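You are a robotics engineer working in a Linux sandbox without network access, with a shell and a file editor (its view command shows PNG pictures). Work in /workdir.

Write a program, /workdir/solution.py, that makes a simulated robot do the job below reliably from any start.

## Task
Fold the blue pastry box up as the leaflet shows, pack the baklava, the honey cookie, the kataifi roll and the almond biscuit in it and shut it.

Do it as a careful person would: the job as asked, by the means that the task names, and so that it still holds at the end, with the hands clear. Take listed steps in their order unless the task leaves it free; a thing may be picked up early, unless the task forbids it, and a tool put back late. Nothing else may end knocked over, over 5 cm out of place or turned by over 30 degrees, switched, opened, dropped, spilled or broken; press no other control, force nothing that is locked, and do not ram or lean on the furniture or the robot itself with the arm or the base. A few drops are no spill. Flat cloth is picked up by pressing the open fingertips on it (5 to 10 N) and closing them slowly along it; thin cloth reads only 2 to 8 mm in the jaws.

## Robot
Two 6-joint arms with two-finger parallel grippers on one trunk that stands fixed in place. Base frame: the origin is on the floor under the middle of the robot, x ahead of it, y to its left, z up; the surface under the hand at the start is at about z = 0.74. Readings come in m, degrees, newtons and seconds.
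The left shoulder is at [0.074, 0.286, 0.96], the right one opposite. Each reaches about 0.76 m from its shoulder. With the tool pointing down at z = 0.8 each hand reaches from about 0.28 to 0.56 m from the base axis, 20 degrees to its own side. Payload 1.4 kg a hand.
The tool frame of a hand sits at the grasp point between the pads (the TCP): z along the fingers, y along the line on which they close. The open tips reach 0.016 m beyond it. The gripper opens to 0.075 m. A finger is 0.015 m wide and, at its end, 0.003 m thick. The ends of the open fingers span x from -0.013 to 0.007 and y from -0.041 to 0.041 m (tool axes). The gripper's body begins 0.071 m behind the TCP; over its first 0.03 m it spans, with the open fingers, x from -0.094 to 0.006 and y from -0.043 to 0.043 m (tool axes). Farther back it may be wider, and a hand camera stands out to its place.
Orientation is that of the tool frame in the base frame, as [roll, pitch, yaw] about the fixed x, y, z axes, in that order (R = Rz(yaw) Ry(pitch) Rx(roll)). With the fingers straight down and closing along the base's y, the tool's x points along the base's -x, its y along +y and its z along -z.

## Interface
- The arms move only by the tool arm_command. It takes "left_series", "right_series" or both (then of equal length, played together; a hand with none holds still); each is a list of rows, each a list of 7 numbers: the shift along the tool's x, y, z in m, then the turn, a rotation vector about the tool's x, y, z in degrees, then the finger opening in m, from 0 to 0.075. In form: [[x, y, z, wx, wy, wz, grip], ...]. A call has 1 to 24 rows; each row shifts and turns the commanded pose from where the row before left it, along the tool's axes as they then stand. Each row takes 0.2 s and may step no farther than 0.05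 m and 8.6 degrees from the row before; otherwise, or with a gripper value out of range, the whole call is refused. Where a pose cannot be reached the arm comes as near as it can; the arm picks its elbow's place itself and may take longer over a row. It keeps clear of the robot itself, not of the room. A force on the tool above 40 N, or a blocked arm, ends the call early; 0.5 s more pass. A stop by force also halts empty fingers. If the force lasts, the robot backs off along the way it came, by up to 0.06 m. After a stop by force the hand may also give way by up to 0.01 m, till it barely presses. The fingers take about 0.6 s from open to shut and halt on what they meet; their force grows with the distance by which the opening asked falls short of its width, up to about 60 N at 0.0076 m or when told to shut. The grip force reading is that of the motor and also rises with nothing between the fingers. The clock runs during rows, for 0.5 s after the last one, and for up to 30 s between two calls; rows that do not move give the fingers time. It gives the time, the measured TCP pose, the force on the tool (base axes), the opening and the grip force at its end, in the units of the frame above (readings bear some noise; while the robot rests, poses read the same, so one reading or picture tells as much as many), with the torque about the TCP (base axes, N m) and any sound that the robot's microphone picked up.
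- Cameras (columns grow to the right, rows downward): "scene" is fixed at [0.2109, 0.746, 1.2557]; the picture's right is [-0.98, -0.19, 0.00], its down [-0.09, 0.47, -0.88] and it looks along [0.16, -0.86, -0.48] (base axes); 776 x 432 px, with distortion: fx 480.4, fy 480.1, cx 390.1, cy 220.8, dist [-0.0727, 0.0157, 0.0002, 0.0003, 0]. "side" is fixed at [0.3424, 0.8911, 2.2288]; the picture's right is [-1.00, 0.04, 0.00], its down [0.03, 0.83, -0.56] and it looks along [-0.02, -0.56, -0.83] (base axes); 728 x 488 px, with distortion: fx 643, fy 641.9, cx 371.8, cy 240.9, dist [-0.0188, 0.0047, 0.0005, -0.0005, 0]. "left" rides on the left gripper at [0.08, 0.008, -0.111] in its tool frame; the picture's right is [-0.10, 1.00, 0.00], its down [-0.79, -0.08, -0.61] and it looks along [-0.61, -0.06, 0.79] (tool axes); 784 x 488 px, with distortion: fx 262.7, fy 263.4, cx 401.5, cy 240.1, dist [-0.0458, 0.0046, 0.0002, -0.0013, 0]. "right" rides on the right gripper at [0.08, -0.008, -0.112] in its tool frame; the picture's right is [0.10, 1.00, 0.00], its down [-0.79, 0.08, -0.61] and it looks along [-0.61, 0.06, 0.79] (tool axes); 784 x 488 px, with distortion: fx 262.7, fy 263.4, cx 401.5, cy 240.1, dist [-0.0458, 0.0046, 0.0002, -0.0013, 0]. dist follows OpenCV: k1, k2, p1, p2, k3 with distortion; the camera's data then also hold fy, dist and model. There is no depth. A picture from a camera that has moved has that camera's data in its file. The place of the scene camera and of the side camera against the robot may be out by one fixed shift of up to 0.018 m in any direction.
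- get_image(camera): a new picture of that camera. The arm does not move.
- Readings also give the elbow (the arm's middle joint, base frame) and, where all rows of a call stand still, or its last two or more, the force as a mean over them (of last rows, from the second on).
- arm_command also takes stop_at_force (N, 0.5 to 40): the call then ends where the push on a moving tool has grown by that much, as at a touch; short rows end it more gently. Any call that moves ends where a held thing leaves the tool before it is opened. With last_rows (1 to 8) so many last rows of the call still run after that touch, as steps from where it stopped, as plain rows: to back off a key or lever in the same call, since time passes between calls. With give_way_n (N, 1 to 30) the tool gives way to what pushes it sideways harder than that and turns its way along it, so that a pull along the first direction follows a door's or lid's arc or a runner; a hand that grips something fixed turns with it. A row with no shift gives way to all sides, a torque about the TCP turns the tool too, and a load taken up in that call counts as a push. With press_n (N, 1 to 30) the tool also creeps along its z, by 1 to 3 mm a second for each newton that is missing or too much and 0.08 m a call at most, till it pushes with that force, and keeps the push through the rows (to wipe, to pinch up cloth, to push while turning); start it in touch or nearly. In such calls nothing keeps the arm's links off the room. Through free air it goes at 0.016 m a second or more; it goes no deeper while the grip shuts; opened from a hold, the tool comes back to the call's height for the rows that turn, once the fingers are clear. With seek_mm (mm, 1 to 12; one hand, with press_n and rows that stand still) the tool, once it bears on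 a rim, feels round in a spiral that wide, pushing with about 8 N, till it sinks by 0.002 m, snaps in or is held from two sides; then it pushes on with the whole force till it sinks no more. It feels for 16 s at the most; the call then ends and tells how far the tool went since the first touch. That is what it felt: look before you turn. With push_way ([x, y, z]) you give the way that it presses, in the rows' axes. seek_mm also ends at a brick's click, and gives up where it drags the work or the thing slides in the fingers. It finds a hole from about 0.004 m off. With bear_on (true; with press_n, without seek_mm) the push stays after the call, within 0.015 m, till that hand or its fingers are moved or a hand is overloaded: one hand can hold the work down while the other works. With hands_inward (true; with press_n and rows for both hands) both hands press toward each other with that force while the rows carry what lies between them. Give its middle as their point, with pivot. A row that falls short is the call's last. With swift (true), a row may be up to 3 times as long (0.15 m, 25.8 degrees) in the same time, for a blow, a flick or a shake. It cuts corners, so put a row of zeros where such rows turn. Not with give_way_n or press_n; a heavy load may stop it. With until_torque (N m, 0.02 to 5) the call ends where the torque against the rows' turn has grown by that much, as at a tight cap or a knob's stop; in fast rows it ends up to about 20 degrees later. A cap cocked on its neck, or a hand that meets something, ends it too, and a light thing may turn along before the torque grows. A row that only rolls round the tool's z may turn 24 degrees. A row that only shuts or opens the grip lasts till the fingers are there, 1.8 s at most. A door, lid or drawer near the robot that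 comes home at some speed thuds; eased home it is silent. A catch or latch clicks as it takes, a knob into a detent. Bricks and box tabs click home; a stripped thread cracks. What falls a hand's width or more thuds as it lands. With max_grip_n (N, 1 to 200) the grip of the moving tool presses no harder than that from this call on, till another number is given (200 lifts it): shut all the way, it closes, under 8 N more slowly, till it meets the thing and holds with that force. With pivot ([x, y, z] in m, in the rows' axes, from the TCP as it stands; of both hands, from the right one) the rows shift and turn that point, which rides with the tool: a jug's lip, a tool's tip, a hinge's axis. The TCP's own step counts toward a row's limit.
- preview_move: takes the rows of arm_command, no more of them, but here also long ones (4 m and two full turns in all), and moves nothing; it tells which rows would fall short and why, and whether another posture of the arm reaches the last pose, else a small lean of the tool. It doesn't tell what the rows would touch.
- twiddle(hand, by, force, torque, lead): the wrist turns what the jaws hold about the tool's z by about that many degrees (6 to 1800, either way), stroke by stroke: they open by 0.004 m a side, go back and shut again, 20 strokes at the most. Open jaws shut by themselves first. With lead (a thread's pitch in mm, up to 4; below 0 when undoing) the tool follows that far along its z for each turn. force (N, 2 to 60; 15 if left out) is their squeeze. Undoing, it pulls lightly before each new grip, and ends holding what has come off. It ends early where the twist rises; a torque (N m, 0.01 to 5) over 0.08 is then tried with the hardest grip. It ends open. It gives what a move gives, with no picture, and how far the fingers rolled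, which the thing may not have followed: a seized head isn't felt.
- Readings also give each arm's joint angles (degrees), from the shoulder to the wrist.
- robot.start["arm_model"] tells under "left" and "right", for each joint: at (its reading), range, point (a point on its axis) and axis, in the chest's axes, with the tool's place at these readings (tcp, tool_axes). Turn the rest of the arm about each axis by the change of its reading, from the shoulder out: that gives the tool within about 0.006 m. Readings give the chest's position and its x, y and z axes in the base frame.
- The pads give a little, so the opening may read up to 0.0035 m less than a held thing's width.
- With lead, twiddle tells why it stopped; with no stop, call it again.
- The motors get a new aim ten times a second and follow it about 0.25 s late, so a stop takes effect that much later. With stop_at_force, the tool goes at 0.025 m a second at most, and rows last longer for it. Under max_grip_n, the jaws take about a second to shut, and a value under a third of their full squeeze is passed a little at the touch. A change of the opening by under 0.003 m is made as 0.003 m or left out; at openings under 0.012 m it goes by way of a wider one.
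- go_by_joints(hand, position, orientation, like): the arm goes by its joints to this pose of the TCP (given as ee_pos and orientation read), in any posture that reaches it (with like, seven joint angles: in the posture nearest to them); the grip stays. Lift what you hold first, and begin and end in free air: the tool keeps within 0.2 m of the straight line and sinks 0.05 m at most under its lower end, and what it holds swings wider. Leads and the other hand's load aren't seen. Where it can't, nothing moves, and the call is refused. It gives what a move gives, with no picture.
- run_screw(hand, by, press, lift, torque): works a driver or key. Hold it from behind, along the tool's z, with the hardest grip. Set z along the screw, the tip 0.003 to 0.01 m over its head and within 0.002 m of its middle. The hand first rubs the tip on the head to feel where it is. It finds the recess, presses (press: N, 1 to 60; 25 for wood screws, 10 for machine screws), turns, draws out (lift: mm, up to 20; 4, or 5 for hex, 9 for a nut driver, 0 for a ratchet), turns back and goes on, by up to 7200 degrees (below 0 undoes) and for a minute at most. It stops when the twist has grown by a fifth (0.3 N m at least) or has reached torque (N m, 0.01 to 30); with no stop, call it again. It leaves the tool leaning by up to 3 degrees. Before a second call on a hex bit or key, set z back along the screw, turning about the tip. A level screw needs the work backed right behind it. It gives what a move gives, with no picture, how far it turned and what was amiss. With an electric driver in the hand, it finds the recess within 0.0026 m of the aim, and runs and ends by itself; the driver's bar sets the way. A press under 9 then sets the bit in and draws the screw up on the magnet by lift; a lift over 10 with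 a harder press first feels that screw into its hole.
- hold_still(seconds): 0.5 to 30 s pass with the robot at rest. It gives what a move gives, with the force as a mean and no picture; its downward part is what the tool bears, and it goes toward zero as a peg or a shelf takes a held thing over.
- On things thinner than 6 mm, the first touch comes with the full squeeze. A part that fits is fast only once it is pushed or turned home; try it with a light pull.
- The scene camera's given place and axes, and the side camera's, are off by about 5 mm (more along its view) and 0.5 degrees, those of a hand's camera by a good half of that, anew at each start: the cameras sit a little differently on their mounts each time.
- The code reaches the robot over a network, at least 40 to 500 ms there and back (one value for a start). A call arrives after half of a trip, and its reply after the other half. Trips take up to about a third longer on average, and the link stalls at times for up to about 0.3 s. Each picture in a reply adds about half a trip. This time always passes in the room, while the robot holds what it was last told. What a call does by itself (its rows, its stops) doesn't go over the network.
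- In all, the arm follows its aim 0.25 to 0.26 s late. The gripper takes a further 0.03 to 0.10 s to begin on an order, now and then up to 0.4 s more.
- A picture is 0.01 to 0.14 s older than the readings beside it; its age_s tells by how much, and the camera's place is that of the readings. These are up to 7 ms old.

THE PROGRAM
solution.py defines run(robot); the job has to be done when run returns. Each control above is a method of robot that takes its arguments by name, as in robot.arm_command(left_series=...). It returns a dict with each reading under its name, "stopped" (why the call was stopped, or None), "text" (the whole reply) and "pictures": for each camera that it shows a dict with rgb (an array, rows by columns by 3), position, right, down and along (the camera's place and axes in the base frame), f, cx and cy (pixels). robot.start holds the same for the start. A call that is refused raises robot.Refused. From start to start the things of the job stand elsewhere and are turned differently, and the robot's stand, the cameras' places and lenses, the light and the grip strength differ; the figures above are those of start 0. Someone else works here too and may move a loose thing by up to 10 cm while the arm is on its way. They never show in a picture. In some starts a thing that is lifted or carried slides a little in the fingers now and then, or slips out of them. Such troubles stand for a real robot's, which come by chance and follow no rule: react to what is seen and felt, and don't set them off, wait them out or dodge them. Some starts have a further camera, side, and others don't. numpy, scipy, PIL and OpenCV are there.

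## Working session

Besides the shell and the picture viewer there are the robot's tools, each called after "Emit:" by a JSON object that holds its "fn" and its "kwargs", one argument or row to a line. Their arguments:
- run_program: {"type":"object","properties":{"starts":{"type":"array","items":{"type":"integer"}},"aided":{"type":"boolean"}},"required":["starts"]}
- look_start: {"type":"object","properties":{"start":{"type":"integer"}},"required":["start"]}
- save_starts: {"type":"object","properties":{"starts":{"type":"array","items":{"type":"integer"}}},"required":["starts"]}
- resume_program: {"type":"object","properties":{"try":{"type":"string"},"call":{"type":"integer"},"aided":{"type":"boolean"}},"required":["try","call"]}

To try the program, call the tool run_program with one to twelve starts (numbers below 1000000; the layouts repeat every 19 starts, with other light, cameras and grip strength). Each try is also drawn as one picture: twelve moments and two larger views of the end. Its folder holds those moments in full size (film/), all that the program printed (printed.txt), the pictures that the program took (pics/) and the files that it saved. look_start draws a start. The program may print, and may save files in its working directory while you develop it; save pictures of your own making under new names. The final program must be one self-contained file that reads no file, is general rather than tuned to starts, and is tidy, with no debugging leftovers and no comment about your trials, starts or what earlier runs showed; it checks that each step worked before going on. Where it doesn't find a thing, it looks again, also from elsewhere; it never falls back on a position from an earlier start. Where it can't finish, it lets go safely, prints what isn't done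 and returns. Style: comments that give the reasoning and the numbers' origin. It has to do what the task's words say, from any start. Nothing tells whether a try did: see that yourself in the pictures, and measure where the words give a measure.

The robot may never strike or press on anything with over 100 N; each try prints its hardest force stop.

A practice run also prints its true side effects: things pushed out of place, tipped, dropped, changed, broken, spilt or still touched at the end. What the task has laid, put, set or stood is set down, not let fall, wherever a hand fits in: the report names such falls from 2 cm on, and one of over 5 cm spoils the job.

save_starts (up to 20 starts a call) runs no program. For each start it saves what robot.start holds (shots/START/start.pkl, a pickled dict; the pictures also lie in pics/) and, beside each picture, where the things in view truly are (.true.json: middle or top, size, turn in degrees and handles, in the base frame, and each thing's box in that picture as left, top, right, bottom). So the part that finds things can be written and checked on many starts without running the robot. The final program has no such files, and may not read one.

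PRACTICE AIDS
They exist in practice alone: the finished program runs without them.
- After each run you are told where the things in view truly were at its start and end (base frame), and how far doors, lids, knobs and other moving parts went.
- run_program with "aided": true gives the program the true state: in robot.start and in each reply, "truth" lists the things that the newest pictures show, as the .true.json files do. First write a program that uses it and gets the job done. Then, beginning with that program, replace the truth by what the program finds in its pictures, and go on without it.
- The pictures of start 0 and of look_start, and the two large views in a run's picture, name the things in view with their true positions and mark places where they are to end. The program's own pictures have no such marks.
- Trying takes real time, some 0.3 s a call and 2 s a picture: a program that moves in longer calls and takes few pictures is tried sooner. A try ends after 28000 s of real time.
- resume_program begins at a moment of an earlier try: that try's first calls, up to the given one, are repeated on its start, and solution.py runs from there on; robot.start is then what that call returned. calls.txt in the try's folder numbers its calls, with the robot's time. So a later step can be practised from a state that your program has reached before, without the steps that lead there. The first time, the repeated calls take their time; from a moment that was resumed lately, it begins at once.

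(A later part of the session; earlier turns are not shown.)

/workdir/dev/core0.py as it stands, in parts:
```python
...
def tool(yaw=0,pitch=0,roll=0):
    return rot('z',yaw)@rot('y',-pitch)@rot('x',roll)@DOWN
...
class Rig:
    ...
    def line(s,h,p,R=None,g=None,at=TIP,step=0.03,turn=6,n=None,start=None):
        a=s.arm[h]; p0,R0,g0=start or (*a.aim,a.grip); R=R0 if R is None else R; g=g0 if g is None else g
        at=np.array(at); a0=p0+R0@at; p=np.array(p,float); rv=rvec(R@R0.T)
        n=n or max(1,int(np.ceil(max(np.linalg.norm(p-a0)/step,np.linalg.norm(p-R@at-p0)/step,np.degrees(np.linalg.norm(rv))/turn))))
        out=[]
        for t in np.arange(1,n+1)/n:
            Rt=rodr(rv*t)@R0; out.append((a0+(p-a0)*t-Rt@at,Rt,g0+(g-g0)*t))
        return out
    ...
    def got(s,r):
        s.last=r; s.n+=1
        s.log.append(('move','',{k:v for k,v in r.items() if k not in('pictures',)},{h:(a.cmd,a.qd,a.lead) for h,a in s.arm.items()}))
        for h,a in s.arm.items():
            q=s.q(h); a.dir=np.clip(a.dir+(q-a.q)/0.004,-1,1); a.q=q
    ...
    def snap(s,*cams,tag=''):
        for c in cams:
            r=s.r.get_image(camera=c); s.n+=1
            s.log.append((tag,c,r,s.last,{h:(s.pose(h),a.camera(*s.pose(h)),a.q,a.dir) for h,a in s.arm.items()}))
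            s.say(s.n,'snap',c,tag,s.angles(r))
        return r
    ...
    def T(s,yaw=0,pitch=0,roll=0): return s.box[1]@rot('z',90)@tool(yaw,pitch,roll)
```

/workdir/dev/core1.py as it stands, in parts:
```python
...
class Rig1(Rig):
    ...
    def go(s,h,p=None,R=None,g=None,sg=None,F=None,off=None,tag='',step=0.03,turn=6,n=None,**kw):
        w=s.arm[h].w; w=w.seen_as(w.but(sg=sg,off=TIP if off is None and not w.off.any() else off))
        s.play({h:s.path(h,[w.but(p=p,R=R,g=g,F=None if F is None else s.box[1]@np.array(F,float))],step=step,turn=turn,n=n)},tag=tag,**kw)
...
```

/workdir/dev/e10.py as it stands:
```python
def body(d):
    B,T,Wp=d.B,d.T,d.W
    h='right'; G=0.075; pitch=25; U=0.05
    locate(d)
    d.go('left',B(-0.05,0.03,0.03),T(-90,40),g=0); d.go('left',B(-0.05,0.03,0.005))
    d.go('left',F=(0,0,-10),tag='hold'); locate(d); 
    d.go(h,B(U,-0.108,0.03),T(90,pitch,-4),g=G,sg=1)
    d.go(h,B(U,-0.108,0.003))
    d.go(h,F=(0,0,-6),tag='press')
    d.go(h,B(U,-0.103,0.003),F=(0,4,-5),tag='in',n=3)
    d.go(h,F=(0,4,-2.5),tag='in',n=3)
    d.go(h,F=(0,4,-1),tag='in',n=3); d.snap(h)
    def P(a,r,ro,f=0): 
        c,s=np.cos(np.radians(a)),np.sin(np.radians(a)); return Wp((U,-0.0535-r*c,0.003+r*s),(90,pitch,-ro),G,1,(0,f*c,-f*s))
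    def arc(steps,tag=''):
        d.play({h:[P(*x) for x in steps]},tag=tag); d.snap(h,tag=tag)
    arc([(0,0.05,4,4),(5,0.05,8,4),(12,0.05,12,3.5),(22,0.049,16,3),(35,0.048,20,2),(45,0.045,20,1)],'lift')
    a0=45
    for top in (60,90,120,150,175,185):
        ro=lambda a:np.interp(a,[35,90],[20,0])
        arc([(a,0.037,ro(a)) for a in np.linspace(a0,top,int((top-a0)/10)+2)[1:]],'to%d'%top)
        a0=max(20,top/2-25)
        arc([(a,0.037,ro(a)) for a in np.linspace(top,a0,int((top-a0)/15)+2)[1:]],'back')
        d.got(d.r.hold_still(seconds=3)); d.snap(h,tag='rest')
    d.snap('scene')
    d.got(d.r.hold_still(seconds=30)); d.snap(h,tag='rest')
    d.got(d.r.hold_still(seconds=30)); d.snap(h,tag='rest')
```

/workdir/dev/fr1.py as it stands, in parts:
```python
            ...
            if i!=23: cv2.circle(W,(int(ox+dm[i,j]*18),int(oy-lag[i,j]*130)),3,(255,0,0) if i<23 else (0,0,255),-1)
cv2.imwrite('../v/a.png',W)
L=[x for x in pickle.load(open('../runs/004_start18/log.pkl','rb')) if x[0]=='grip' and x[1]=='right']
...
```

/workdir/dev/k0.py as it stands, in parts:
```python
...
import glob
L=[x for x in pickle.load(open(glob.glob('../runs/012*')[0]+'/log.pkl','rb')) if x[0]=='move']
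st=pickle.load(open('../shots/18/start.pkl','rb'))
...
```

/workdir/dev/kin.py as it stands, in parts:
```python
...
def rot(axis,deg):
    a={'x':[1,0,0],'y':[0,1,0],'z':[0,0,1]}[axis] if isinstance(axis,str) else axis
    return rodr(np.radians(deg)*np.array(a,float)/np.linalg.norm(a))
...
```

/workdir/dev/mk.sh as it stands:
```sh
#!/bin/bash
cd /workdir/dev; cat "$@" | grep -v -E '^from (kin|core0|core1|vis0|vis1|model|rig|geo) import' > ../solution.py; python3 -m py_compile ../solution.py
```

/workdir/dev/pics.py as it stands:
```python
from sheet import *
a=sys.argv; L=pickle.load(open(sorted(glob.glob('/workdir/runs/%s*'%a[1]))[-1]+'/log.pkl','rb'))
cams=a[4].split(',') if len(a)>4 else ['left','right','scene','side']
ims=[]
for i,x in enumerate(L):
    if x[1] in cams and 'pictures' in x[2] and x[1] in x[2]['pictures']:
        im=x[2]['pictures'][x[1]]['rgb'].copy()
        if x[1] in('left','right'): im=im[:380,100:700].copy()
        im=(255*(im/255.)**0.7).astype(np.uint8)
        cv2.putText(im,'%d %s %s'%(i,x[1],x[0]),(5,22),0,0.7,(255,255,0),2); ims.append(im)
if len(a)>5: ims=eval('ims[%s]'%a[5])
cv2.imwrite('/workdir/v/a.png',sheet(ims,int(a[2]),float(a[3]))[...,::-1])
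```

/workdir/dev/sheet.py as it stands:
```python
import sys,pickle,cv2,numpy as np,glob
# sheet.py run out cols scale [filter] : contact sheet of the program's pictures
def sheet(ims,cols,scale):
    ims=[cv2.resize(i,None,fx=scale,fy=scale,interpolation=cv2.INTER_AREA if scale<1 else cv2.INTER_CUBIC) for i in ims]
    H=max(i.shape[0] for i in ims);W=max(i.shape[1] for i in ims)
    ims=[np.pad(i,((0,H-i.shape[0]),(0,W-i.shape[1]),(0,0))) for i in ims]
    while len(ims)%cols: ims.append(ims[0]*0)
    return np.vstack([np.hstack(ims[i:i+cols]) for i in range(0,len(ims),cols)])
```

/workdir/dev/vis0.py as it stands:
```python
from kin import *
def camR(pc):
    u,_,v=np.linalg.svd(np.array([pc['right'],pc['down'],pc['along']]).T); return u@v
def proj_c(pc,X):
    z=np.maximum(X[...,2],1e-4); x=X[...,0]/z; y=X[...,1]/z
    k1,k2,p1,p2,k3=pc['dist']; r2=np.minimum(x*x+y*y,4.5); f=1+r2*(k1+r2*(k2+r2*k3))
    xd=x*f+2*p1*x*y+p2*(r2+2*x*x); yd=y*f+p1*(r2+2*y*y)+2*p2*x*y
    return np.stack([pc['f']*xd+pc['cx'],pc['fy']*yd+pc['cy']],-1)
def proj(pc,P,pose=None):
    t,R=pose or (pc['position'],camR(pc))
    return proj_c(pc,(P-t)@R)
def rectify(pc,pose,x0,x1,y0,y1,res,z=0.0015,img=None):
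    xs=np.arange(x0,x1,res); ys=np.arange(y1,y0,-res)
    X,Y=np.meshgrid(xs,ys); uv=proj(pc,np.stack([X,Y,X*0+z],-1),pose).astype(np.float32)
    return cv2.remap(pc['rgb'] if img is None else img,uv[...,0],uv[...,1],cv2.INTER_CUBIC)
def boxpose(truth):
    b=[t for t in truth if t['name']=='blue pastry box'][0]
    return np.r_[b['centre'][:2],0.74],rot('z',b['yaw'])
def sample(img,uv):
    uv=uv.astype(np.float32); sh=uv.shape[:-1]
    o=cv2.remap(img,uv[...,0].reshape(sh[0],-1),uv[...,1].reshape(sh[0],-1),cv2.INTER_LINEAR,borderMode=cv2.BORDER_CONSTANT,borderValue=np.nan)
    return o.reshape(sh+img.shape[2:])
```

Emit:
{"fn": "run_program", "kwargs": {
  "starts": [18],
  "aided": true
}}

```text
start 18: the program ran to its end; ended at 129 s after 53 calls; force stops 0; side effects: sweet box is still touched; picture: runs/013_start18/film.png
truly, at the start (base frame, m): blue pastry box middle [0.408, -0.043, 0.741], turned -97.0 degrees; baklava middle [0.404, 0.317, 0.759], turned -5.0 degrees; blue pastry box inside top [0.412, -0.043, 0.742], turned -97.0 degrees; honey cookie middle [0.416, 0.392, 0.759], turned -12.0 degrees; kataifi roll middle [0.54, -0.393, 0.759], turned -2.0 degrees; almond biscuit middle [0.536, -0.318, 0.759], turned 5.0 degrees; blue pastry box right front ear middle [0.316, -0.153, 0.741], turned to -0.0 degrees (shut 90.0, open 0.0); blue pastry box right outer wall middle [0.392, -0.168, 0.741], turned to 0.0 degrees (shut 90.0, open 0.0); blue pastry box front wall middle [0.331, -0.033, 0.741], turned to 0.0 degrees (shut 90.0, open 0.0); blue pastry box right wall top middle [0.388, -0.195, 0.741], turned to 0.0 degrees (shut 90.0, open 0.0); blue pastry box left front ear middle [0.348, 0.088, 0.741], turned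 to -0.0 degrees (shut 90.0, open 0.0); blue pastry box right inner wall middle [0.385, -0.221, 0.741], turned to 0.0 degrees (shut 90.0, open 0.0); blue pastry box right back ear middle [0.469, -0.173, 0.741], turned to 0.0 degrees (shut 90.0, open 0.0); blue pastry box left outer wall middle [0.424, 0.082, 0.741], turned to 0.0 degrees (shut 90.0, open 0.0); blue pastry box left wall top middle [0.428, 0.109, 0.741], turned to 0.0 degrees (shut 90.0, open 0.0); blue pastry box back wall middle [0.486, -0.053, 0.741], turned to -0.0 degrees (shut 90.0, open 0.0)
truly, at the end (base frame, m): blue pastry box middle [0.414, -0.045, 0.741], turned -94.0 degrees; baklava middle [0.404, 0.317, 0.759], turned -5.0 degrees; blue pastry box inside top [0.418, -0.046, 0.742], turned -94.0 degrees; honey cookie middle [0.416, 0.392, 0.759], turned -12.0 degrees; kataifi roll middle [0.54, -0.393, 0.759], turned -2.0 degrees; almond biscuit middle [0.536, -0.318, 0.759], turned 5.0 degrees; blue pastry box left outer wall middle [0.423, 0.08, 0.741], turned to 0.0 degrees (shut 90.0, open 0.0); blue pastry box left back ear middle [0.5, 0.07, 0.741], turned to 0.1 degrees (shut 90.0, open 0.0); blue pastry box back wall middle [0.492, -0.051, 0.741], turned to 0.0 degrees (shut 90.0, open 0.0); blue pastry box front wall middle [0.336, -0.039, 0.741], turned to 0.0 degrees (shut 90.0, open 0.0); blue pastry box right front ear middle [0.328, -0.161, 0.741], turned to -0.0 degrees (shut 90.0, open 0.0); blue pastry box right outer wall middle [0.405, -0.171, 0.741], turned to 0.1 degrees (shut 90.0, open 0.0); blue pastry box left wall top middle [0.425, 0.108, 0.741], turned to -0.0 degrees (shut 90.0, open 0.0); blue pastry box right wall top middle [0.403, -0.198, 0.741], turned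 to -0.0 degrees (shut 90.0, open 0.0); blue pastry box left inner wall middle [0.427, 0.134, 0.741], turned to -0.0 degrees (shut 90.0, open 0.0); blue pastry box left front ear middle [0.346, 0.082, 0.741], turned to 0.0 degrees (shut 90.0, open 0.0)
truly, parts that move: blue pastry box right front ear turns from 90 (shut) to 0 (open) degrees: -0 at the start, -0 to -0 on the way, -0 at the end; blue pastry box right outer wall turns from 90 (shut) to 0 (open) degrees: 0 at the start, 0 to 0.2 on the way, 0.1 at the end; blue pastry box front wall turns from 90 (shut) to 0 (open) degrees: 0 at the start, 0 to 0 on the way, 0 at the end; blue pastry box right wall top turns from 90 (shut) to 0 (open) degrees: 0 at the start, 0 to 0 on the way, -0 at the end; blue pastry box left front ear turns from 90 (shut) to 0 (open) degrees: -0 at the start, -0 to -0 on the way, 0 at the end; blue pastry box right inner wall turns from 90 (shut) to 0 (open) degrees: 0 at the start, 0 to 0 on the way, -0 at the end; blue pastry box right back ear turns from 90 (shut) to 0 (open) degrees: 0 at the start, 0 to 0 on the way, 0 at the end; blue pastry box left outer wall turns from 90 (shut) to 0 (open) degrees: 0 at the start, 0 to 0.1 on the way, 0 at the end
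```

```bash
cd /workdir/dev; cat ../runs/013*/log.txt; python3 pics.py 013 5 0.44 right
```

```text
1  l [-50  28  30] e [ 0 -2  0] F [-1 -4  0] w0  box(0.408 -0.043 0.741 y-97 t0)
2  l [-49  32   6] e [1 2 1] F [ 0 -1  2] w0 
3 hold l [-51  31   4] e [-1  1 -1] F [ 0  1 14] w0 
4  r [  50 -107   31] e [0 1 1] F [-1 -1  1] w75 
5  r [  51 -109    3] e [ 1 -1  0] F [ 0 -1  1] w75 
6 press r [  53 -110    1] e [ 3 -2 -2] F [ 1 -1  8] w75 
7 in r [  53 -108    1] e [ 3 -5 -2] F [ 1 -7  6] w75 
8 in r [ 53 -96   2] e [ 3  7 -1] F [ 1 -4  1] w75  box(0.411 -0.044 0.741 y-96 t0)
9 in r [ 51 -93   2] e [ 1 10 -1] F [ 0 -3  1] w75  box(0.413 -0.045 0.741 y-95 t0)
10 snap right  
11 lift r [ 53 -82  33] e [ 3  3 -1] F [ 1 -2  0] w75  box(0.414 -0.045 0.741 y-94 t0)
12 snap right lift 
13 to60 r [ 50 -74  35] e [ 0 -2  0] F [ 1 -3  0] w75 
14 snap right to60 
15 back r [ 51 -87  14] e [ 1  2 -1] F [1 1 3] w75 
16 snap right back 
18 snap right rest 
19 to90 r [ 50 -56  40] e [ 0 -3  0] F [ 1 -3  0] w75 
20 snap right to90 
21 back r [ 51 -86  16] e [1 2 0] F [0 1 2] w75 
22 snap right back 
24 snap right rest 
25 to120 r [ 49 -38  34] e [-1 -3 -1] F [ 0 -3  1] w75 
26 snap right to120 
27 back r [ 52 -82  25] e [2 2 0] F [-2  3 -2] w75 
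28 snap right back 
30 snap right rest 
31 to150 r [ 49 -25  21] e [-1 -3  0] F [ 1 -2  0] w75 
32 snap right to150 
33 back r [ 51 -76  30] e [ 1  1 -1] F [ 0  1 -1] w75 
34 snap right back 
36 snap right rest 
37 to175 r [ 50 -18   6] e [ 0 -1 -1] F [ 1 -3  1] w75 
38 snap right to175 
39 back r [ 51 -70  36] e [1 0 0] F [-1  3 -1] w75 
40 snap right back 
42 snap right rest 
43 to185 r [ 47 -16   4] e [-3  1  4] F [ 0 -1  2] w75 
44 snap right to185 
45 back r [ 52 -65  38] e [2 3 0] F [-1  2 -1] w75 
46 snap right back 
48 snap right rest 
49 snap scene  
51 snap right rest 
53 snap right rest 
```

```bash
cd /workdir/dev; sed -i "s/U=0.05/U=0.028/; s/pitch=25/pitch=30/; s/B(-0.05,0.03,0.03),T(-90,40),g=0/B(-0.025,0.02,0.03),T(-90,40),g=0.055/; s/B(-0.05,0.03,0.005)/B(-0.025,0.02,0.005)/; s/F=(0,0,-10),tag='hold'/F=(0,0,-14),tag='hold'/" e10.py; ./mk.sh kin.py core0.py core1.py run18.py e10.py
```

```text
(no output)
```

Emit:
{"fn": "run_program", "kwargs": {
  "starts": [18],
  "aided": true
}}

```text
start 18: the program ran to its end; ended at 11 s after 5 calls; force stops 1, the hardest at 40 N; side effects: sweet box is still touched; picture: runs/014_start18/film.png
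truly, at the start (base frame, m): blue pastry box middle [0.408, -0.043, 0.741], turned -97.0 degrees; baklava middle [0.404, 0.317, 0.759], turned -5.0 degrees; blue pastry box inside top [0.412, -0.043, 0.742], turned -97.0 degrees; honey cookie middle [0.416, 0.392, 0.759], turned -12.0 degrees; kataifi roll middle [0.54, -0.393, 0.759], turned -2.0 degrees; almond biscuit middle [0.536, -0.318, 0.759], turned 5.0 degrees; blue pastry box right front ear middle [0.316, -0.153, 0.741], turned to -0.0 degrees (shut 90.0, open 0.0); blue pastry box right outer wall middle [0.392, -0.168, 0.741], turned to 0.0 degrees (shut 90.0, open 0.0); blue pastry box front wall middle [0.331, -0.033, 0.741], turned to 0.0 degrees (shut 90.0, open 0.0); blue pastry box right wall top middle [0.388, -0.195, 0.741], turned to 0.0 degrees (shut 90.0, open 0.0); blue pastry box left front ear middle [0.348, 0.088, 0.741], turned to -0.0 degrees (shut 90.0, open 0.0); blue pastry box right inner wall middle [0.385, -0.221, 0.741], turned to 0.0 degrees (shut 90.0, open 0.0); blue pastry box right back ear middle [0.469, -0.173, 0.741], turned to 0.0 degrees (shut 90.0, open 0.0); blue pastry box left outer wall middle [0.424, 0.082, 0.741], turned to 0.0 degrees (shut 90.0, open 0.0); blue pastry box left wall top middle [0.428, 0.109, 0.741], turned to 0.0 degrees (shut 90.0, open 0.0); blue pastry box back wall middle [0.486, -0.053, 0.741], turned to -0.0 degrees (shut 90.0, open 0.0)
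truly, at the end (base frame, m): blue pastry box middle [0.408, -0.043, 0.741], turned -97.0 degrees; baklava middle [0.404, 0.317, 0.759], turned -5.0 degrees; blue pastry box inside top [0.412, -0.044, 0.742], turned -97.0 degrees; honey cookie middle [0.416, 0.392, 0.759], turned -12.0 degrees; kataifi roll middle [0.54, -0.393, 0.759], turned -2.0 degrees; almond biscuit middle [0.536, -0.318, 0.759], turned 5.0 degrees; blue pastry box front wall middle [0.331, -0.033, 0.741], turned to 0.0 degrees (shut 90.0, open 0.0); blue pastry box back wall middle [0.486, -0.053, 0.741], turned to 0.0 degrees (shut 90.0, open 0.0); blue pastry box right front ear middle [0.316, -0.154, 0.741], turned to 0.0 degrees (shut 90.0, open 0.0); blue pastry box left outer wall middle [0.425, 0.082, 0.741], turned to 0.0 degrees (shut 90.0, open 0.0); blue pastry box left back ear middle [0.5, 0.068, 0.741], turned to 0.0 degrees (shut 90.0, open 0.0); blue pastry box right outer wall middle [0.392, -0.168, 0.741], turned to 0.0 degrees (shut 90.0, open 0.0); blue pastry box left wall top middle [0.428, 0.109, 0.741], turned to -0.0 degrees (shut 90.0, open 0.0); blue pastry box left front ear middle [0.348, 0.087, 0.741], turned to 0.0 degrees (shut 90.0, open 0.0); blue pastry box lid middle [0.563, -0.063, 0.741], turned to -0.0 degrees (shut 90.0, open 0.0); blue pastry box right wall top middle [0.388, -0.195, 0.741], turned to -0.0 degrees (shut 90.0, open 0.0)
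truly, parts that move: blue pastry box right front ear turns from 90 (shut) to 0 (open) degrees: -0 at the start, -0 to -0 on the way, 0 at the end; blue pastry box right outer wall turns from 90 (shut) to 0 (open) degrees: 0 at the start, 0 to 0 on the way, 0 at the end; blue pastry box front wall turns from 90 (shut) to 0 (open) degrees: 0 at the start, 0 to 0 on the way, 0 at the end; blue pastry box right wall top turns from 90 (shut) to 0 (open) degrees: 0 at the start, 0 to 0 on the way, -0 at the end; blue pastry box left front ear turns from 90 (shut) to 0 (open) degrees: -0 at the start, -0 to -0 on the way, 0 at the end; blue pastry box right inner wall turns from 90 (shut) to 0 (open) degrees: 0 at the start, 0 to 0 on the way, 0 at the end; blue pastry box right back ear turns from 90 (shut) to 0 (open) degrees: 0 at the start, 0 to 0 on the way, 0 at the end; blue pastry box left outer wall turns from 90 (shut) to 0 (open) degrees: 0 at the start, 0 to 0 on the way, 0 at the end
stopped
```

```bash
cd /workdir/dev; cat ../runs/014*/log.txt; python3 pics.py 014 5 0.44 right
```

```text
1  l [-25  20  29] e [ 0  0 -1] F [-1 -2  0] w55  box(0.408 -0.043 0.741 y-97 t0)
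2  l [-24  22   6] e [1 2 1] F [0 0 2] w55 
3 hold l [-26  21   3] e [-1  1 -2] F [ 0  0 18] w55 
4  r [  29 -109   30] e [ 1 -1  0] F [ 1 -1  2] w75 
STOP stopped in row 1 (right hand): the force on the tool passed its limit at 40 N (the readings are from after the stop) (hand on the other arm); the commanded pose is now the measured one []Traceback (most recent call last):
  File "/workdir/dev/pics.py", line 12, in <module>
    cv2.imwrite('/workdir/v/a.png',sheet(ims,int(a[2]),float(a[3]))[...,::-1])
                                   ~~~~~^^^^^^^^^^^^^^^^^^^^^^^^^^^
  File "/workdir/dev/sheet.py", line 5, in sheet
    H=max(i.shape[0] for i in ims);W=max(i.shape[1] for i in ims)
ValueError: max() iterable argument is empty
```

```bash
cd /workdir/dev; cat > e12.py <<'E'
def body(d):
    d.box=(np.zeros(3),rot('z',-90))
    d.go('right',[0.38,-0.2,0.95],tool(0),off=(0,0,0))
    d.go('left',[0.38,0.12,0.98],tool(-30,30),off=(0,0,0))
    d.go('left',[0.38,0.05,1.08],tool(-90,80),off=(0,0,0))
    d.go('right',[0.38,-0.17,0.86],tool(-80))
    for g in (0.075,0):
        for yaw in ([-80,-60,-40,-20,0,20,40,60,75,90,110,130] if g else [130,110,90,75,60,40,20,0,-20,-40,-60,-80]):
            R=tool(yaw)
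            d.go('right',np.array([0.38,-0.17,0.86])+R@[0.02,0,0],R,g=g); d.go('right',n=2); d.snap('left',tag='%d %d'%(g*1e3,yaw))
    for ypr in ((0,0,-40),(0,0,-70),(0,40,0),(90,40,0),(90,80,0)):
        try:
            d.go('right',[0.38,-0.17,0.88],tool(*ypr),g=0.075); d.go('right',n=2); d.snap('left',tag='75')
        except RuntimeError: pass
E
./mk.sh kin.py core0.py core1.py run18.py e12.py
```

```text
(no output)
```

Emit:
{"fn": "run_program", "kwargs": {
  "starts": [18],
  "aided": true
}}

```text
start 18: the program ran to its end; ended at 79 s after 82 calls; force stops 0; side effects: none; picture: runs/015_start18/film.png
truly, at the start (base frame, m): blue pastry box middle [0.408, -0.043, 0.741], turned -97.0 degrees; baklava middle [0.404, 0.317, 0.759], turned -5.0 degrees; blue pastry box inside top [0.412, -0.043, 0.742], turned -97.0 degrees; honey cookie middle [0.416, 0.392, 0.759], turned -12.0 degrees; kataifi roll middle [0.54, -0.393, 0.759], turned -2.0 degrees; almond biscuit middle [0.536, -0.318, 0.759], turned 5.0 degrees; blue pastry box right front ear middle [0.316, -0.153, 0.741], turned to -0.0 degrees (shut 90.0, open 0.0); blue pastry box right outer wall middle [0.392, -0.168, 0.741], turned to 0.0 degrees (shut 90.0, open 0.0); blue pastry box front wall middle [0.331, -0.033, 0.741], turned to 0.0 degrees (shut 90.0, open 0.0); blue pastry box right wall top middle [0.388, -0.195, 0.741], turned to 0.0 degrees (shut 90.0, open 0.0); blue pastry box left front ear middle [0.348, 0.088, 0.741], turned to -0.0 degrees (shut 90.0, open 0.0); blue pastry box right inner wall middle [0.385, -0.221, 0.741], turned to 0.0 degrees (shut 90.0, open 0.0); blue pastry box right back ear middle [0.469, -0.173, 0.741], turned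 to 0.0 degrees (shut 90.0, open 0.0); blue pastry box left outer wall middle [0.424, 0.082, 0.741], turned to 0.0 degrees (shut 90.0, open 0.0); blue pastry box left wall top middle [0.428, 0.109, 0.741], turned to 0.0 degrees (shut 90.0, open 0.0); blue pastry box back wall middle [0.486, -0.053, 0.741], turned to -0.0 degrees (shut 90.0, open 0.0)
truly, at the end (base frame, m): blue pastry box middle [0.408, -0.043, 0.741], turned -97.0 degrees; baklava middle [0.404, 0.317, 0.759], turned -5.0 degrees; blue pastry box inside top [0.412, -0.043, 0.742], turned -97.0 degrees; honey cookie middle [0.416, 0.392, 0.759], turned -12.0 degrees; kataifi roll middle [0.54, -0.393, 0.759], turned -2.0 degrees; almond biscuit middle [0.536, -0.318, 0.759], turned 5.0 degrees; blue pastry box right wall top middle [0.388, -0.195, 0.741], turned to 0.0 degrees (shut 90.0, open 0.0); blue pastry box right outer wall middle [0.392, -0.168, 0.741], turned to 0.0 degrees (shut 90.0, open 0.0); blue pastry box right inner wall middle [0.385, -0.221, 0.741], turned to 0.0 degrees (shut 90.0, open 0.0); blue pastry box right front ear middle [0.316, -0.153, 0.741], turned to -0.0 degrees (shut 90.0, open 0.0); blue pastry box right back ear middle [0.469, -0.173, 0.741], turned to 0.0 degrees (shut 90.0, open 0.0); blue pastry box front wall middle [0.331, -0.033, 0.741], turned to 0.0 degrees (shut 90.0, open 0.0); blue pastry box back wall middle [0.486, -0.053, 0.741], turned to -0.0 degrees (shut 90.0, open 0.0); blue pastry box right lid wing middle [0.551, -0.173, 0.741], turned to 0.0 degrees (shut 90.0, open 0.0); blue pastry box lid middle [0.563, -0.063, 0.741], turned to -0.0 degrees (shut 90.0, open 0.0); oblong sweet dish middle [0.538, -0.355, 0.745], turned 3.0 degrees
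truly, parts that move: blue pastry box right front ear turns from 90 (shut) to 0 (open) degrees: -0 at the start, -0 to -0 on the way, -0 at the end; blue pastry box right outer wall turns from 90 (shut) to 0 (open) degrees: 0 at the start, 0 to 0 on the way, 0 at the end; blue pastry box front wall turns from 90 (shut) to 0 (open) degrees: 0 at the start, 0 to 0 on the way, 0 at the end; blue pastry box right wall top turns from 90 (shut) to 0 (open) degrees: 0 at the start, 0 to 0 on the way, 0 at the end; blue pastry box left front ear turns from 90 (shut) to 0 (open) degrees: -0 at the start, -0 to -0 on the way, -0 at the end; blue pastry box right inner wall turns from 90 (shut) to 0 (open) degrees: 0 at the start, 0 to 0 on the way, 0 at the end; blue pastry box right back ear turns from 90 (shut) to 0 (open) degrees: 0 at the start, 0 to 0 on the way, 0 at the end; blue pastry box left outer wall turns from 90 (shut) to 0 (open) degrees: 0 at the start, 0 to 0 on the way, 0 at the end
```

```bash
cd /workdir/dev; tail -5 ../runs/015*/log.txt; sed -i 's/if x\[1\] in cams and/if x[0]!="move" and x[1] in cams and/' pics.py; python3 pics.py 015 5 0.5 left
```

```text
79 snap left 75 
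80  r [170 378 879] e [ 0 -2 -1] F [-1 -3  0] w75 
81  r [170 381 878] e [ 0  1 -2] F [-1 -2 -1] w75 
82 snap left 75 
UNREACHABLE  right [ 0.38 -0.17  0.88] [  -8.523    36.0808  107.7487   75.2537   11.0769 -126.5529] 3.3347340021471466e-05
```

View /workdir/v/a.png

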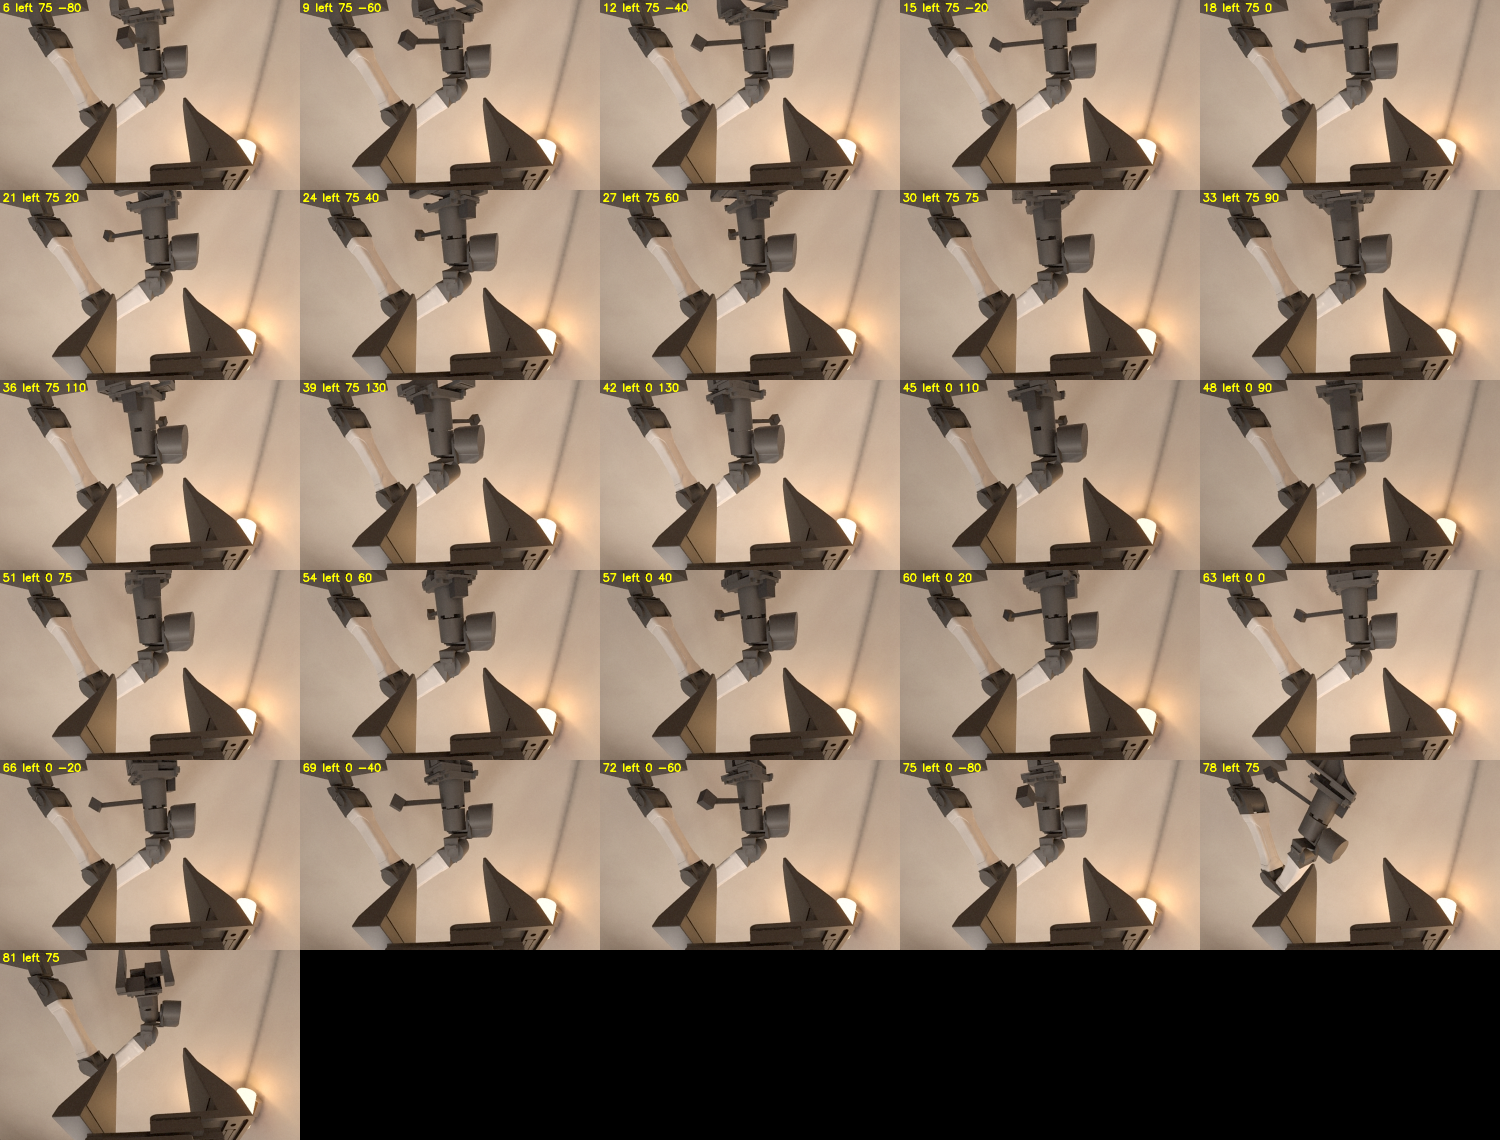

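```bash
cd /workdir/dev; sed -i 's/\[0.38,0.05,1.08\],tool(-90,80)/[0.38,0.04,1.02],tool(-90,58)/; s/\[0.38,-0.17,0.86\]/[0.38,-0.13,0.92]/g; s/\[0.38,-0.17,0.88\]/[0.38,-0.13,0.92]/' e12.py; ./mk.sh kin.py core0.py core1.py run18.py e12.py
```

```text
(no output)
```

Emit:
{"fn": "run_program", "kwargs": {
  "starts": [18],
  "aided": true
}}

```text
start 18: the program ran to its end; ended at 82 s after 85 calls; force stops 0; side effects: none; picture: runs/016_start18/film.png
truly, at the start (base frame, m): blue pastry box middle [0.408, -0.043, 0.741], turned -97.0 degrees; baklava middle [0.404, 0.317, 0.759], turned -5.0 degrees; blue pastry box inside top [0.412, -0.043, 0.742], turned -97.0 degrees; honey cookie middle [0.416, 0.392, 0.759], turned -12.0 degrees; kataifi roll middle [0.54, -0.393, 0.759], turned -2.0 degrees; almond biscuit middle [0.536, -0.318, 0.759], turned 5.0 degrees; blue pastry box right front ear middle [0.316, -0.153, 0.741], turned to -0.0 degrees (shut 90.0, open 0.0); blue pastry box right outer wall middle [0.392, -0.168, 0.741], turned to 0.0 degrees (shut 90.0, open 0.0); blue pastry box front wall middle [0.331, -0.033, 0.741], turned to 0.0 degrees (shut 90.0, open 0.0); blue pastry box right wall top middle [0.388, -0.195, 0.741], turned to 0.0 degrees (shut 90.0, open 0.0); blue pastry box left front ear middle [0.348, 0.088, 0.741], turned to -0.0 degrees (shut 90.0, open 0.0); blue pastry box right inner wall middle [0.385, -0.221, 0.741], turned to 0.0 degrees (shut 90.0, open 0.0); blue pastry box right back ear middle [0.469, -0.173, 0.741], turned to 0.0 degrees (shut 90.0, open 0.0); blue pastry box left outer wall middle [0.424, 0.082, 0.741], turned to 0.0 degrees (shut 90.0, open 0.0); blue pastry box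 left wall top middle [0.428, 0.109, 0.741], turned to 0.0 degrees (shut 90.0, open 0.0); blue pastry box back wall middle [0.486, -0.053, 0.741], turned to -0.0 degrees (shut 90.0, open 0.0)
truly, at the end (base frame, m): blue pastry box middle [0.408, -0.043, 0.741], turned -97.0 degrees; baklava middle [0.404, 0.317, 0.759], turned -5.0 degrees; blue pastry box inside top [0.412, -0.043, 0.742], turned -97.0 degrees; honey cookie middle [0.416, 0.392, 0.759], turned -12.0 degrees; kataifi roll middle [0.54, -0.393, 0.759], turned -2.0 degrees; almond biscuit middle [0.536, -0.318, 0.759], turned 5.0 degrees; blue pastry box right outer wall middle [0.392, -0.168, 0.741], turned to 0.0 degrees (shut 90.0, open 0.0); blue pastry box right wall top middle [0.388, -0.195, 0.741], turned to 0.0 degrees (shut 90.0, open 0.0); blue pastry box right front ear middle [0.316, -0.153, 0.741], turned to -0.0 degrees (shut 90.0, open 0.0); blue pastry box right inner wall middle [0.385, -0.221, 0.741], turned to 0.0 degrees (shut 90.0, open 0.0); blue pastry box right back ear middle [0.469, -0.173, 0.741], turned to 0.0 degrees (shut 90.0, open 0.0); blue pastry box front wall middle [0.331, -0.033, 0.741], turned to 0.0 degrees (shut 90.0, open 0.0); blue pastry box back wall middle [0.486, -0.053, 0.741], turned to -0.0 degrees (shut 90.0, open 0.0); blue pastry box right lid wing middle [0.551, -0.173, 0.741], turned to 0.0 degrees (shut 90.0, open 0.0); blue pastry box lid middle [0.563, -0.063, 0.741], turned to -0.0 degrees (shut 90.0, open 0.0); blue pastry box left outer wall middle [0.424, 0.082, 0.741], turned to 0.0 degrees (shut 90.0, open 0.0)
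truly, parts that move: blue pastry box right front ear turns from 90 (shut) to 0 (open) degrees: -0 at the start, -0 to -0 on the way, -0 at the end; blue pastry box right outer wall turns from 90 (shut) to 0 (open) degrees: 0 at the start, 0 to 0 on the way, 0 at the end; blue pastry box front wall turns from 90 (shut) to 0 (open) degrees: 0 at the start, 0 to 0 on the way, 0 at the end; blue pastry box right wall top turns from 90 (shut) to 0 (open) degrees: 0 at the start, 0 to 0 on the way, 0 at the end; blue pastry box left front ear turns from 90 (shut) to 0 (open) degrees: -0 at the start, -0 to -0 on the way, -0 at the end; blue pastry box right inner wall turns from 90 (shut) to 0 (open) degrees: 0 at the start, 0 to 0 on the way, 0 at the end; blue pastry box right back ear turns from 90 (shut) to 0 (open) degrees: 0 at the start, 0 to 0 on the way, 0 at the end; blue pastry box left outer wall turns from 90 (shut) to 0 (open) degrees: 0 at the start, 0 to 0 on the way, 0 at the end
```

```bash
cd /workdir/dev; tail -3 ../runs/016*/log.txt; python3 pics.py 016 4 0.6 left ::2
```

```text
83  r [130 380 919] e [ 0  0 -1] F [-2 -2  1] w75 
84  r [130 381 918] e [ 0  1 -2] F [0 0 0] w75 
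85 snap left 75 
```

View /workdir/v/a.png

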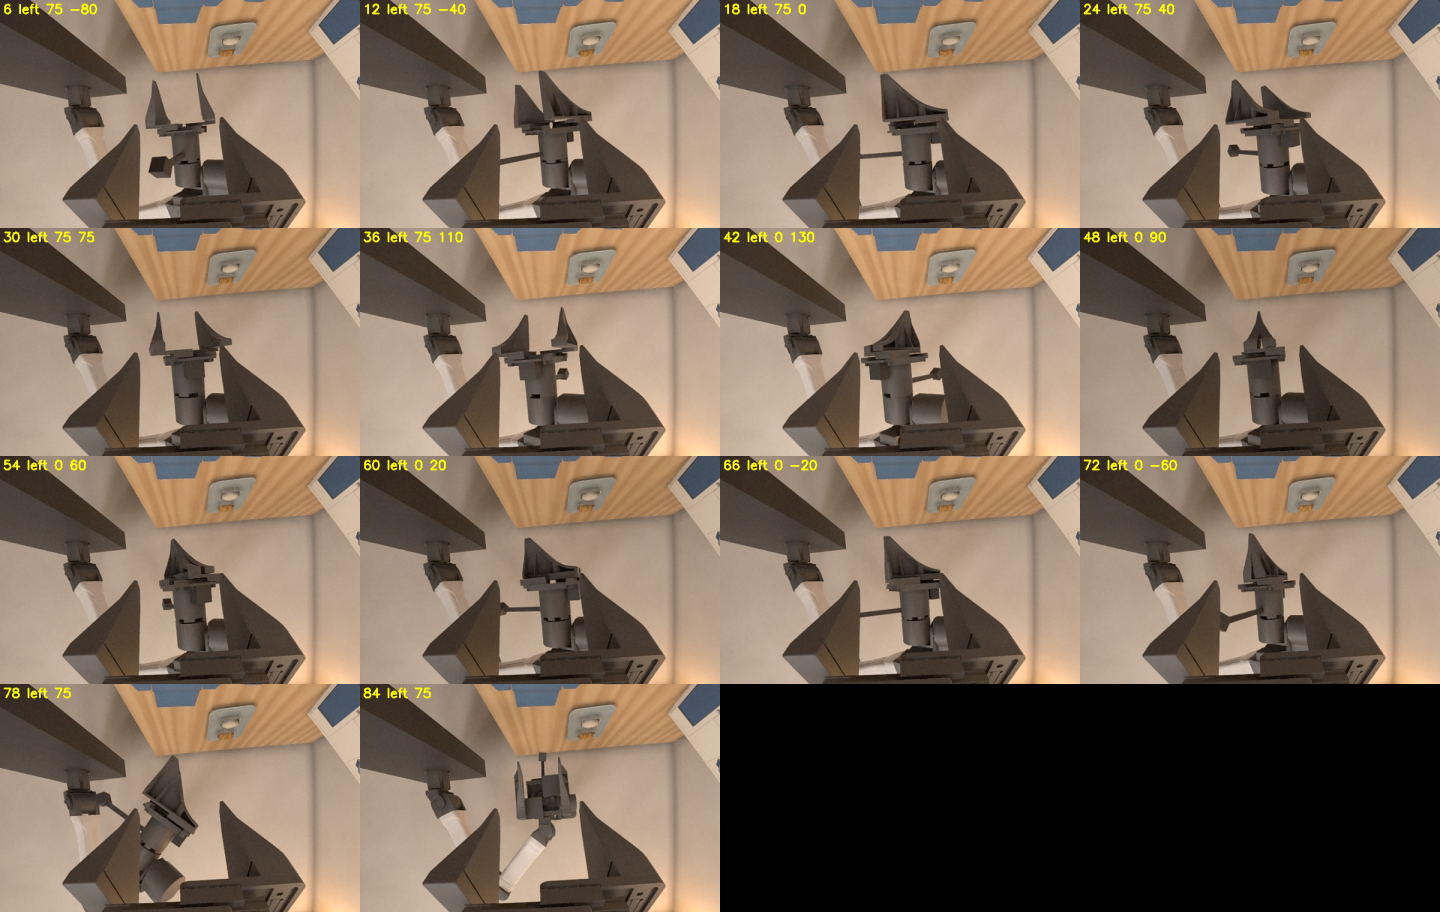

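```bash
cd /workdir/dev; cat > carve.py <<'E'
from vis0 import *
import glob
L=[x for x in pickle.load(open(glob.glob('../runs/016*')[0]+'/log.pkl','rb')) if x[0]!='move']
xs=np.arange(-0.13,0.13,0.002); ys=np.arange(-0.08,0.08,0.002); zs=np.arange(-0.2,0.03,0.002)
X=np.stack(np.meshgrid(xs,ys,zs,indexing='ij'),-1).reshape(-1,3)
outs=[]
for g in ('75 ','0 '):
    miss=np.zeros(len(X))
    for tag,c,r,l,ps in L:
        if not tag.startswith(g): continue
        pc=r['pictures']['left']; im=pc['rgb'].astype(int); bg=((im[...,0]>150)&(im[...,0]-im[...,2]>20)).astype(np.float32)
        p,R=ps['right'][0]; uv=proj(pc,p+X@R.T,ps['left'][1]).round().astype(int)
        ok=(uv[:,0]>=0)&(uv[:,0]<784)&(uv[:,1]>=0)&(uv[:,1]<488)
        miss[ok]+=bg[uv[ok,1],uv[ok,0]]
    V=miss.reshape(len(xs),len(ys),len(zs))
    def draw(M,a,b,name):
        im=(255*np.clip(M/4,0,1)).astype(np.uint8); s=5; im=cv2.cvtColor(cv2.resize(im.T,None,fx=s,fy=s,interpolation=cv2.INTER_NEAREST),cv2.COLOR_GRAY2BGR)
        for t in np.arange(-0.2,0.2,0.02):
            i=int((t-a[0])/0.002*s+2); j=int((t-b[0])/0.002*s+2); col=(0,0,255) if abs(t)<1e-6 else (0,180,0)
            cv2.line(im,(i,0),(i,2000),col); cv2.line(im,(0,j),(2000,j),col); cv2.putText(im,'%d'%round(t*1e3),(i+2,12),0,0.4,(255,0,0)); cv2.putText(im,'%d'%round(t*1e3),(2,j-2),0,0.4,(255,0,0))
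        return im
    outs.append(np.hstack([draw(V.min(1),xs,zs,'xz'),draw(V[xs<0.02].min(0),ys,zs,'yz')]))
cv2.imwrite('../v/a.png',np.vstack(outs))
E
python3 carve.py
```

```text
(no output)
```

View /workdir/v/a.png

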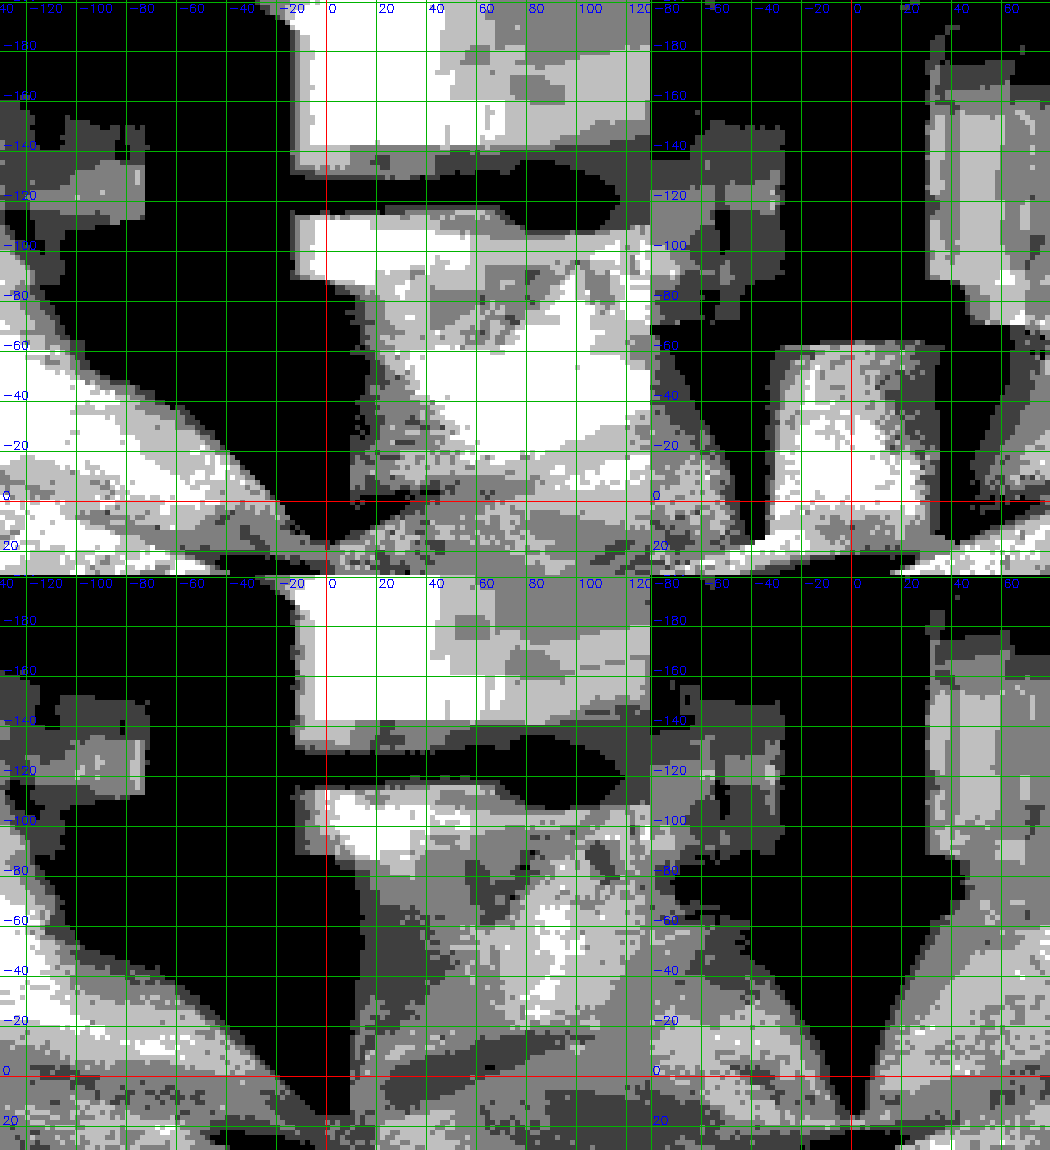

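```bash
cd /workdir/dev; cat > carve2.py <<'E'
from vis0 import *
import glob
L={x[0]:x for x in pickle.load(open(glob.glob('../runs/016*')[0]+'/log.pkl','rb')) if x[0]!='move'}
outs=[]
for tag,ax,c,a0,a1 in (('0 0',0,0.0,-0.12,0.12),('0 90',1,-0.003,-0.06,0.06),('75 -80',1,0.0,-0.08,0.08)):
    _,_,r,l,ps=L[tag]; pc=r['pictures']['left']; p,R=ps['right'][0]; res=0.00035
    a=np.arange(a0,a1,res); z=np.arange(-0.2,0.03,res); A,Z=np.meshgrid(a,z); X=np.zeros(A.shape+(3,)); X[...,ax]=A; X[...,1-ax]=c; X[...,2]=Z
    print(tag,R.T@(ps['left'][1][0]-p))
    uv=proj(pc,p+X@R.T,ps['left'][1]).astype(np.float32); im=cv2.remap(pc['rgb'],uv[...,0],uv[...,1],cv2.INTER_CUBIC); im=(255*(im/255.)**0.6).astype(np.uint8)[...,::-1].copy()
    for t in np.arange(-0.2,0.2,0.02):
        i=int((t-a0)/res); j=int((t+0.2)/res); col=(0,0,255) if abs(t)<1e-6 else (0,180,0)
        cv2.line(im,(i,0),(i,2000),col); cv2.line(im,(0,j),(2000,j),col); cv2.putText(im,'%d'%round(t*1e3),(i+2,12),0,0.4,(255,0,0)); cv2.putText(im,'%d'%round(t*1e3),(2,j-2),0,0.4,(255,0,0))
    outs.append(im)
cv2.imwrite('../v/a.png',np.hstack(outs))
E
python3 carve2.py
```

```text
0 0 [-0.031   0.3047 -0.0784]
0 90 [-0.3258 -0.0098 -0.0814]
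75 -80 [ 0.2752  0.064  -0.0769]
```

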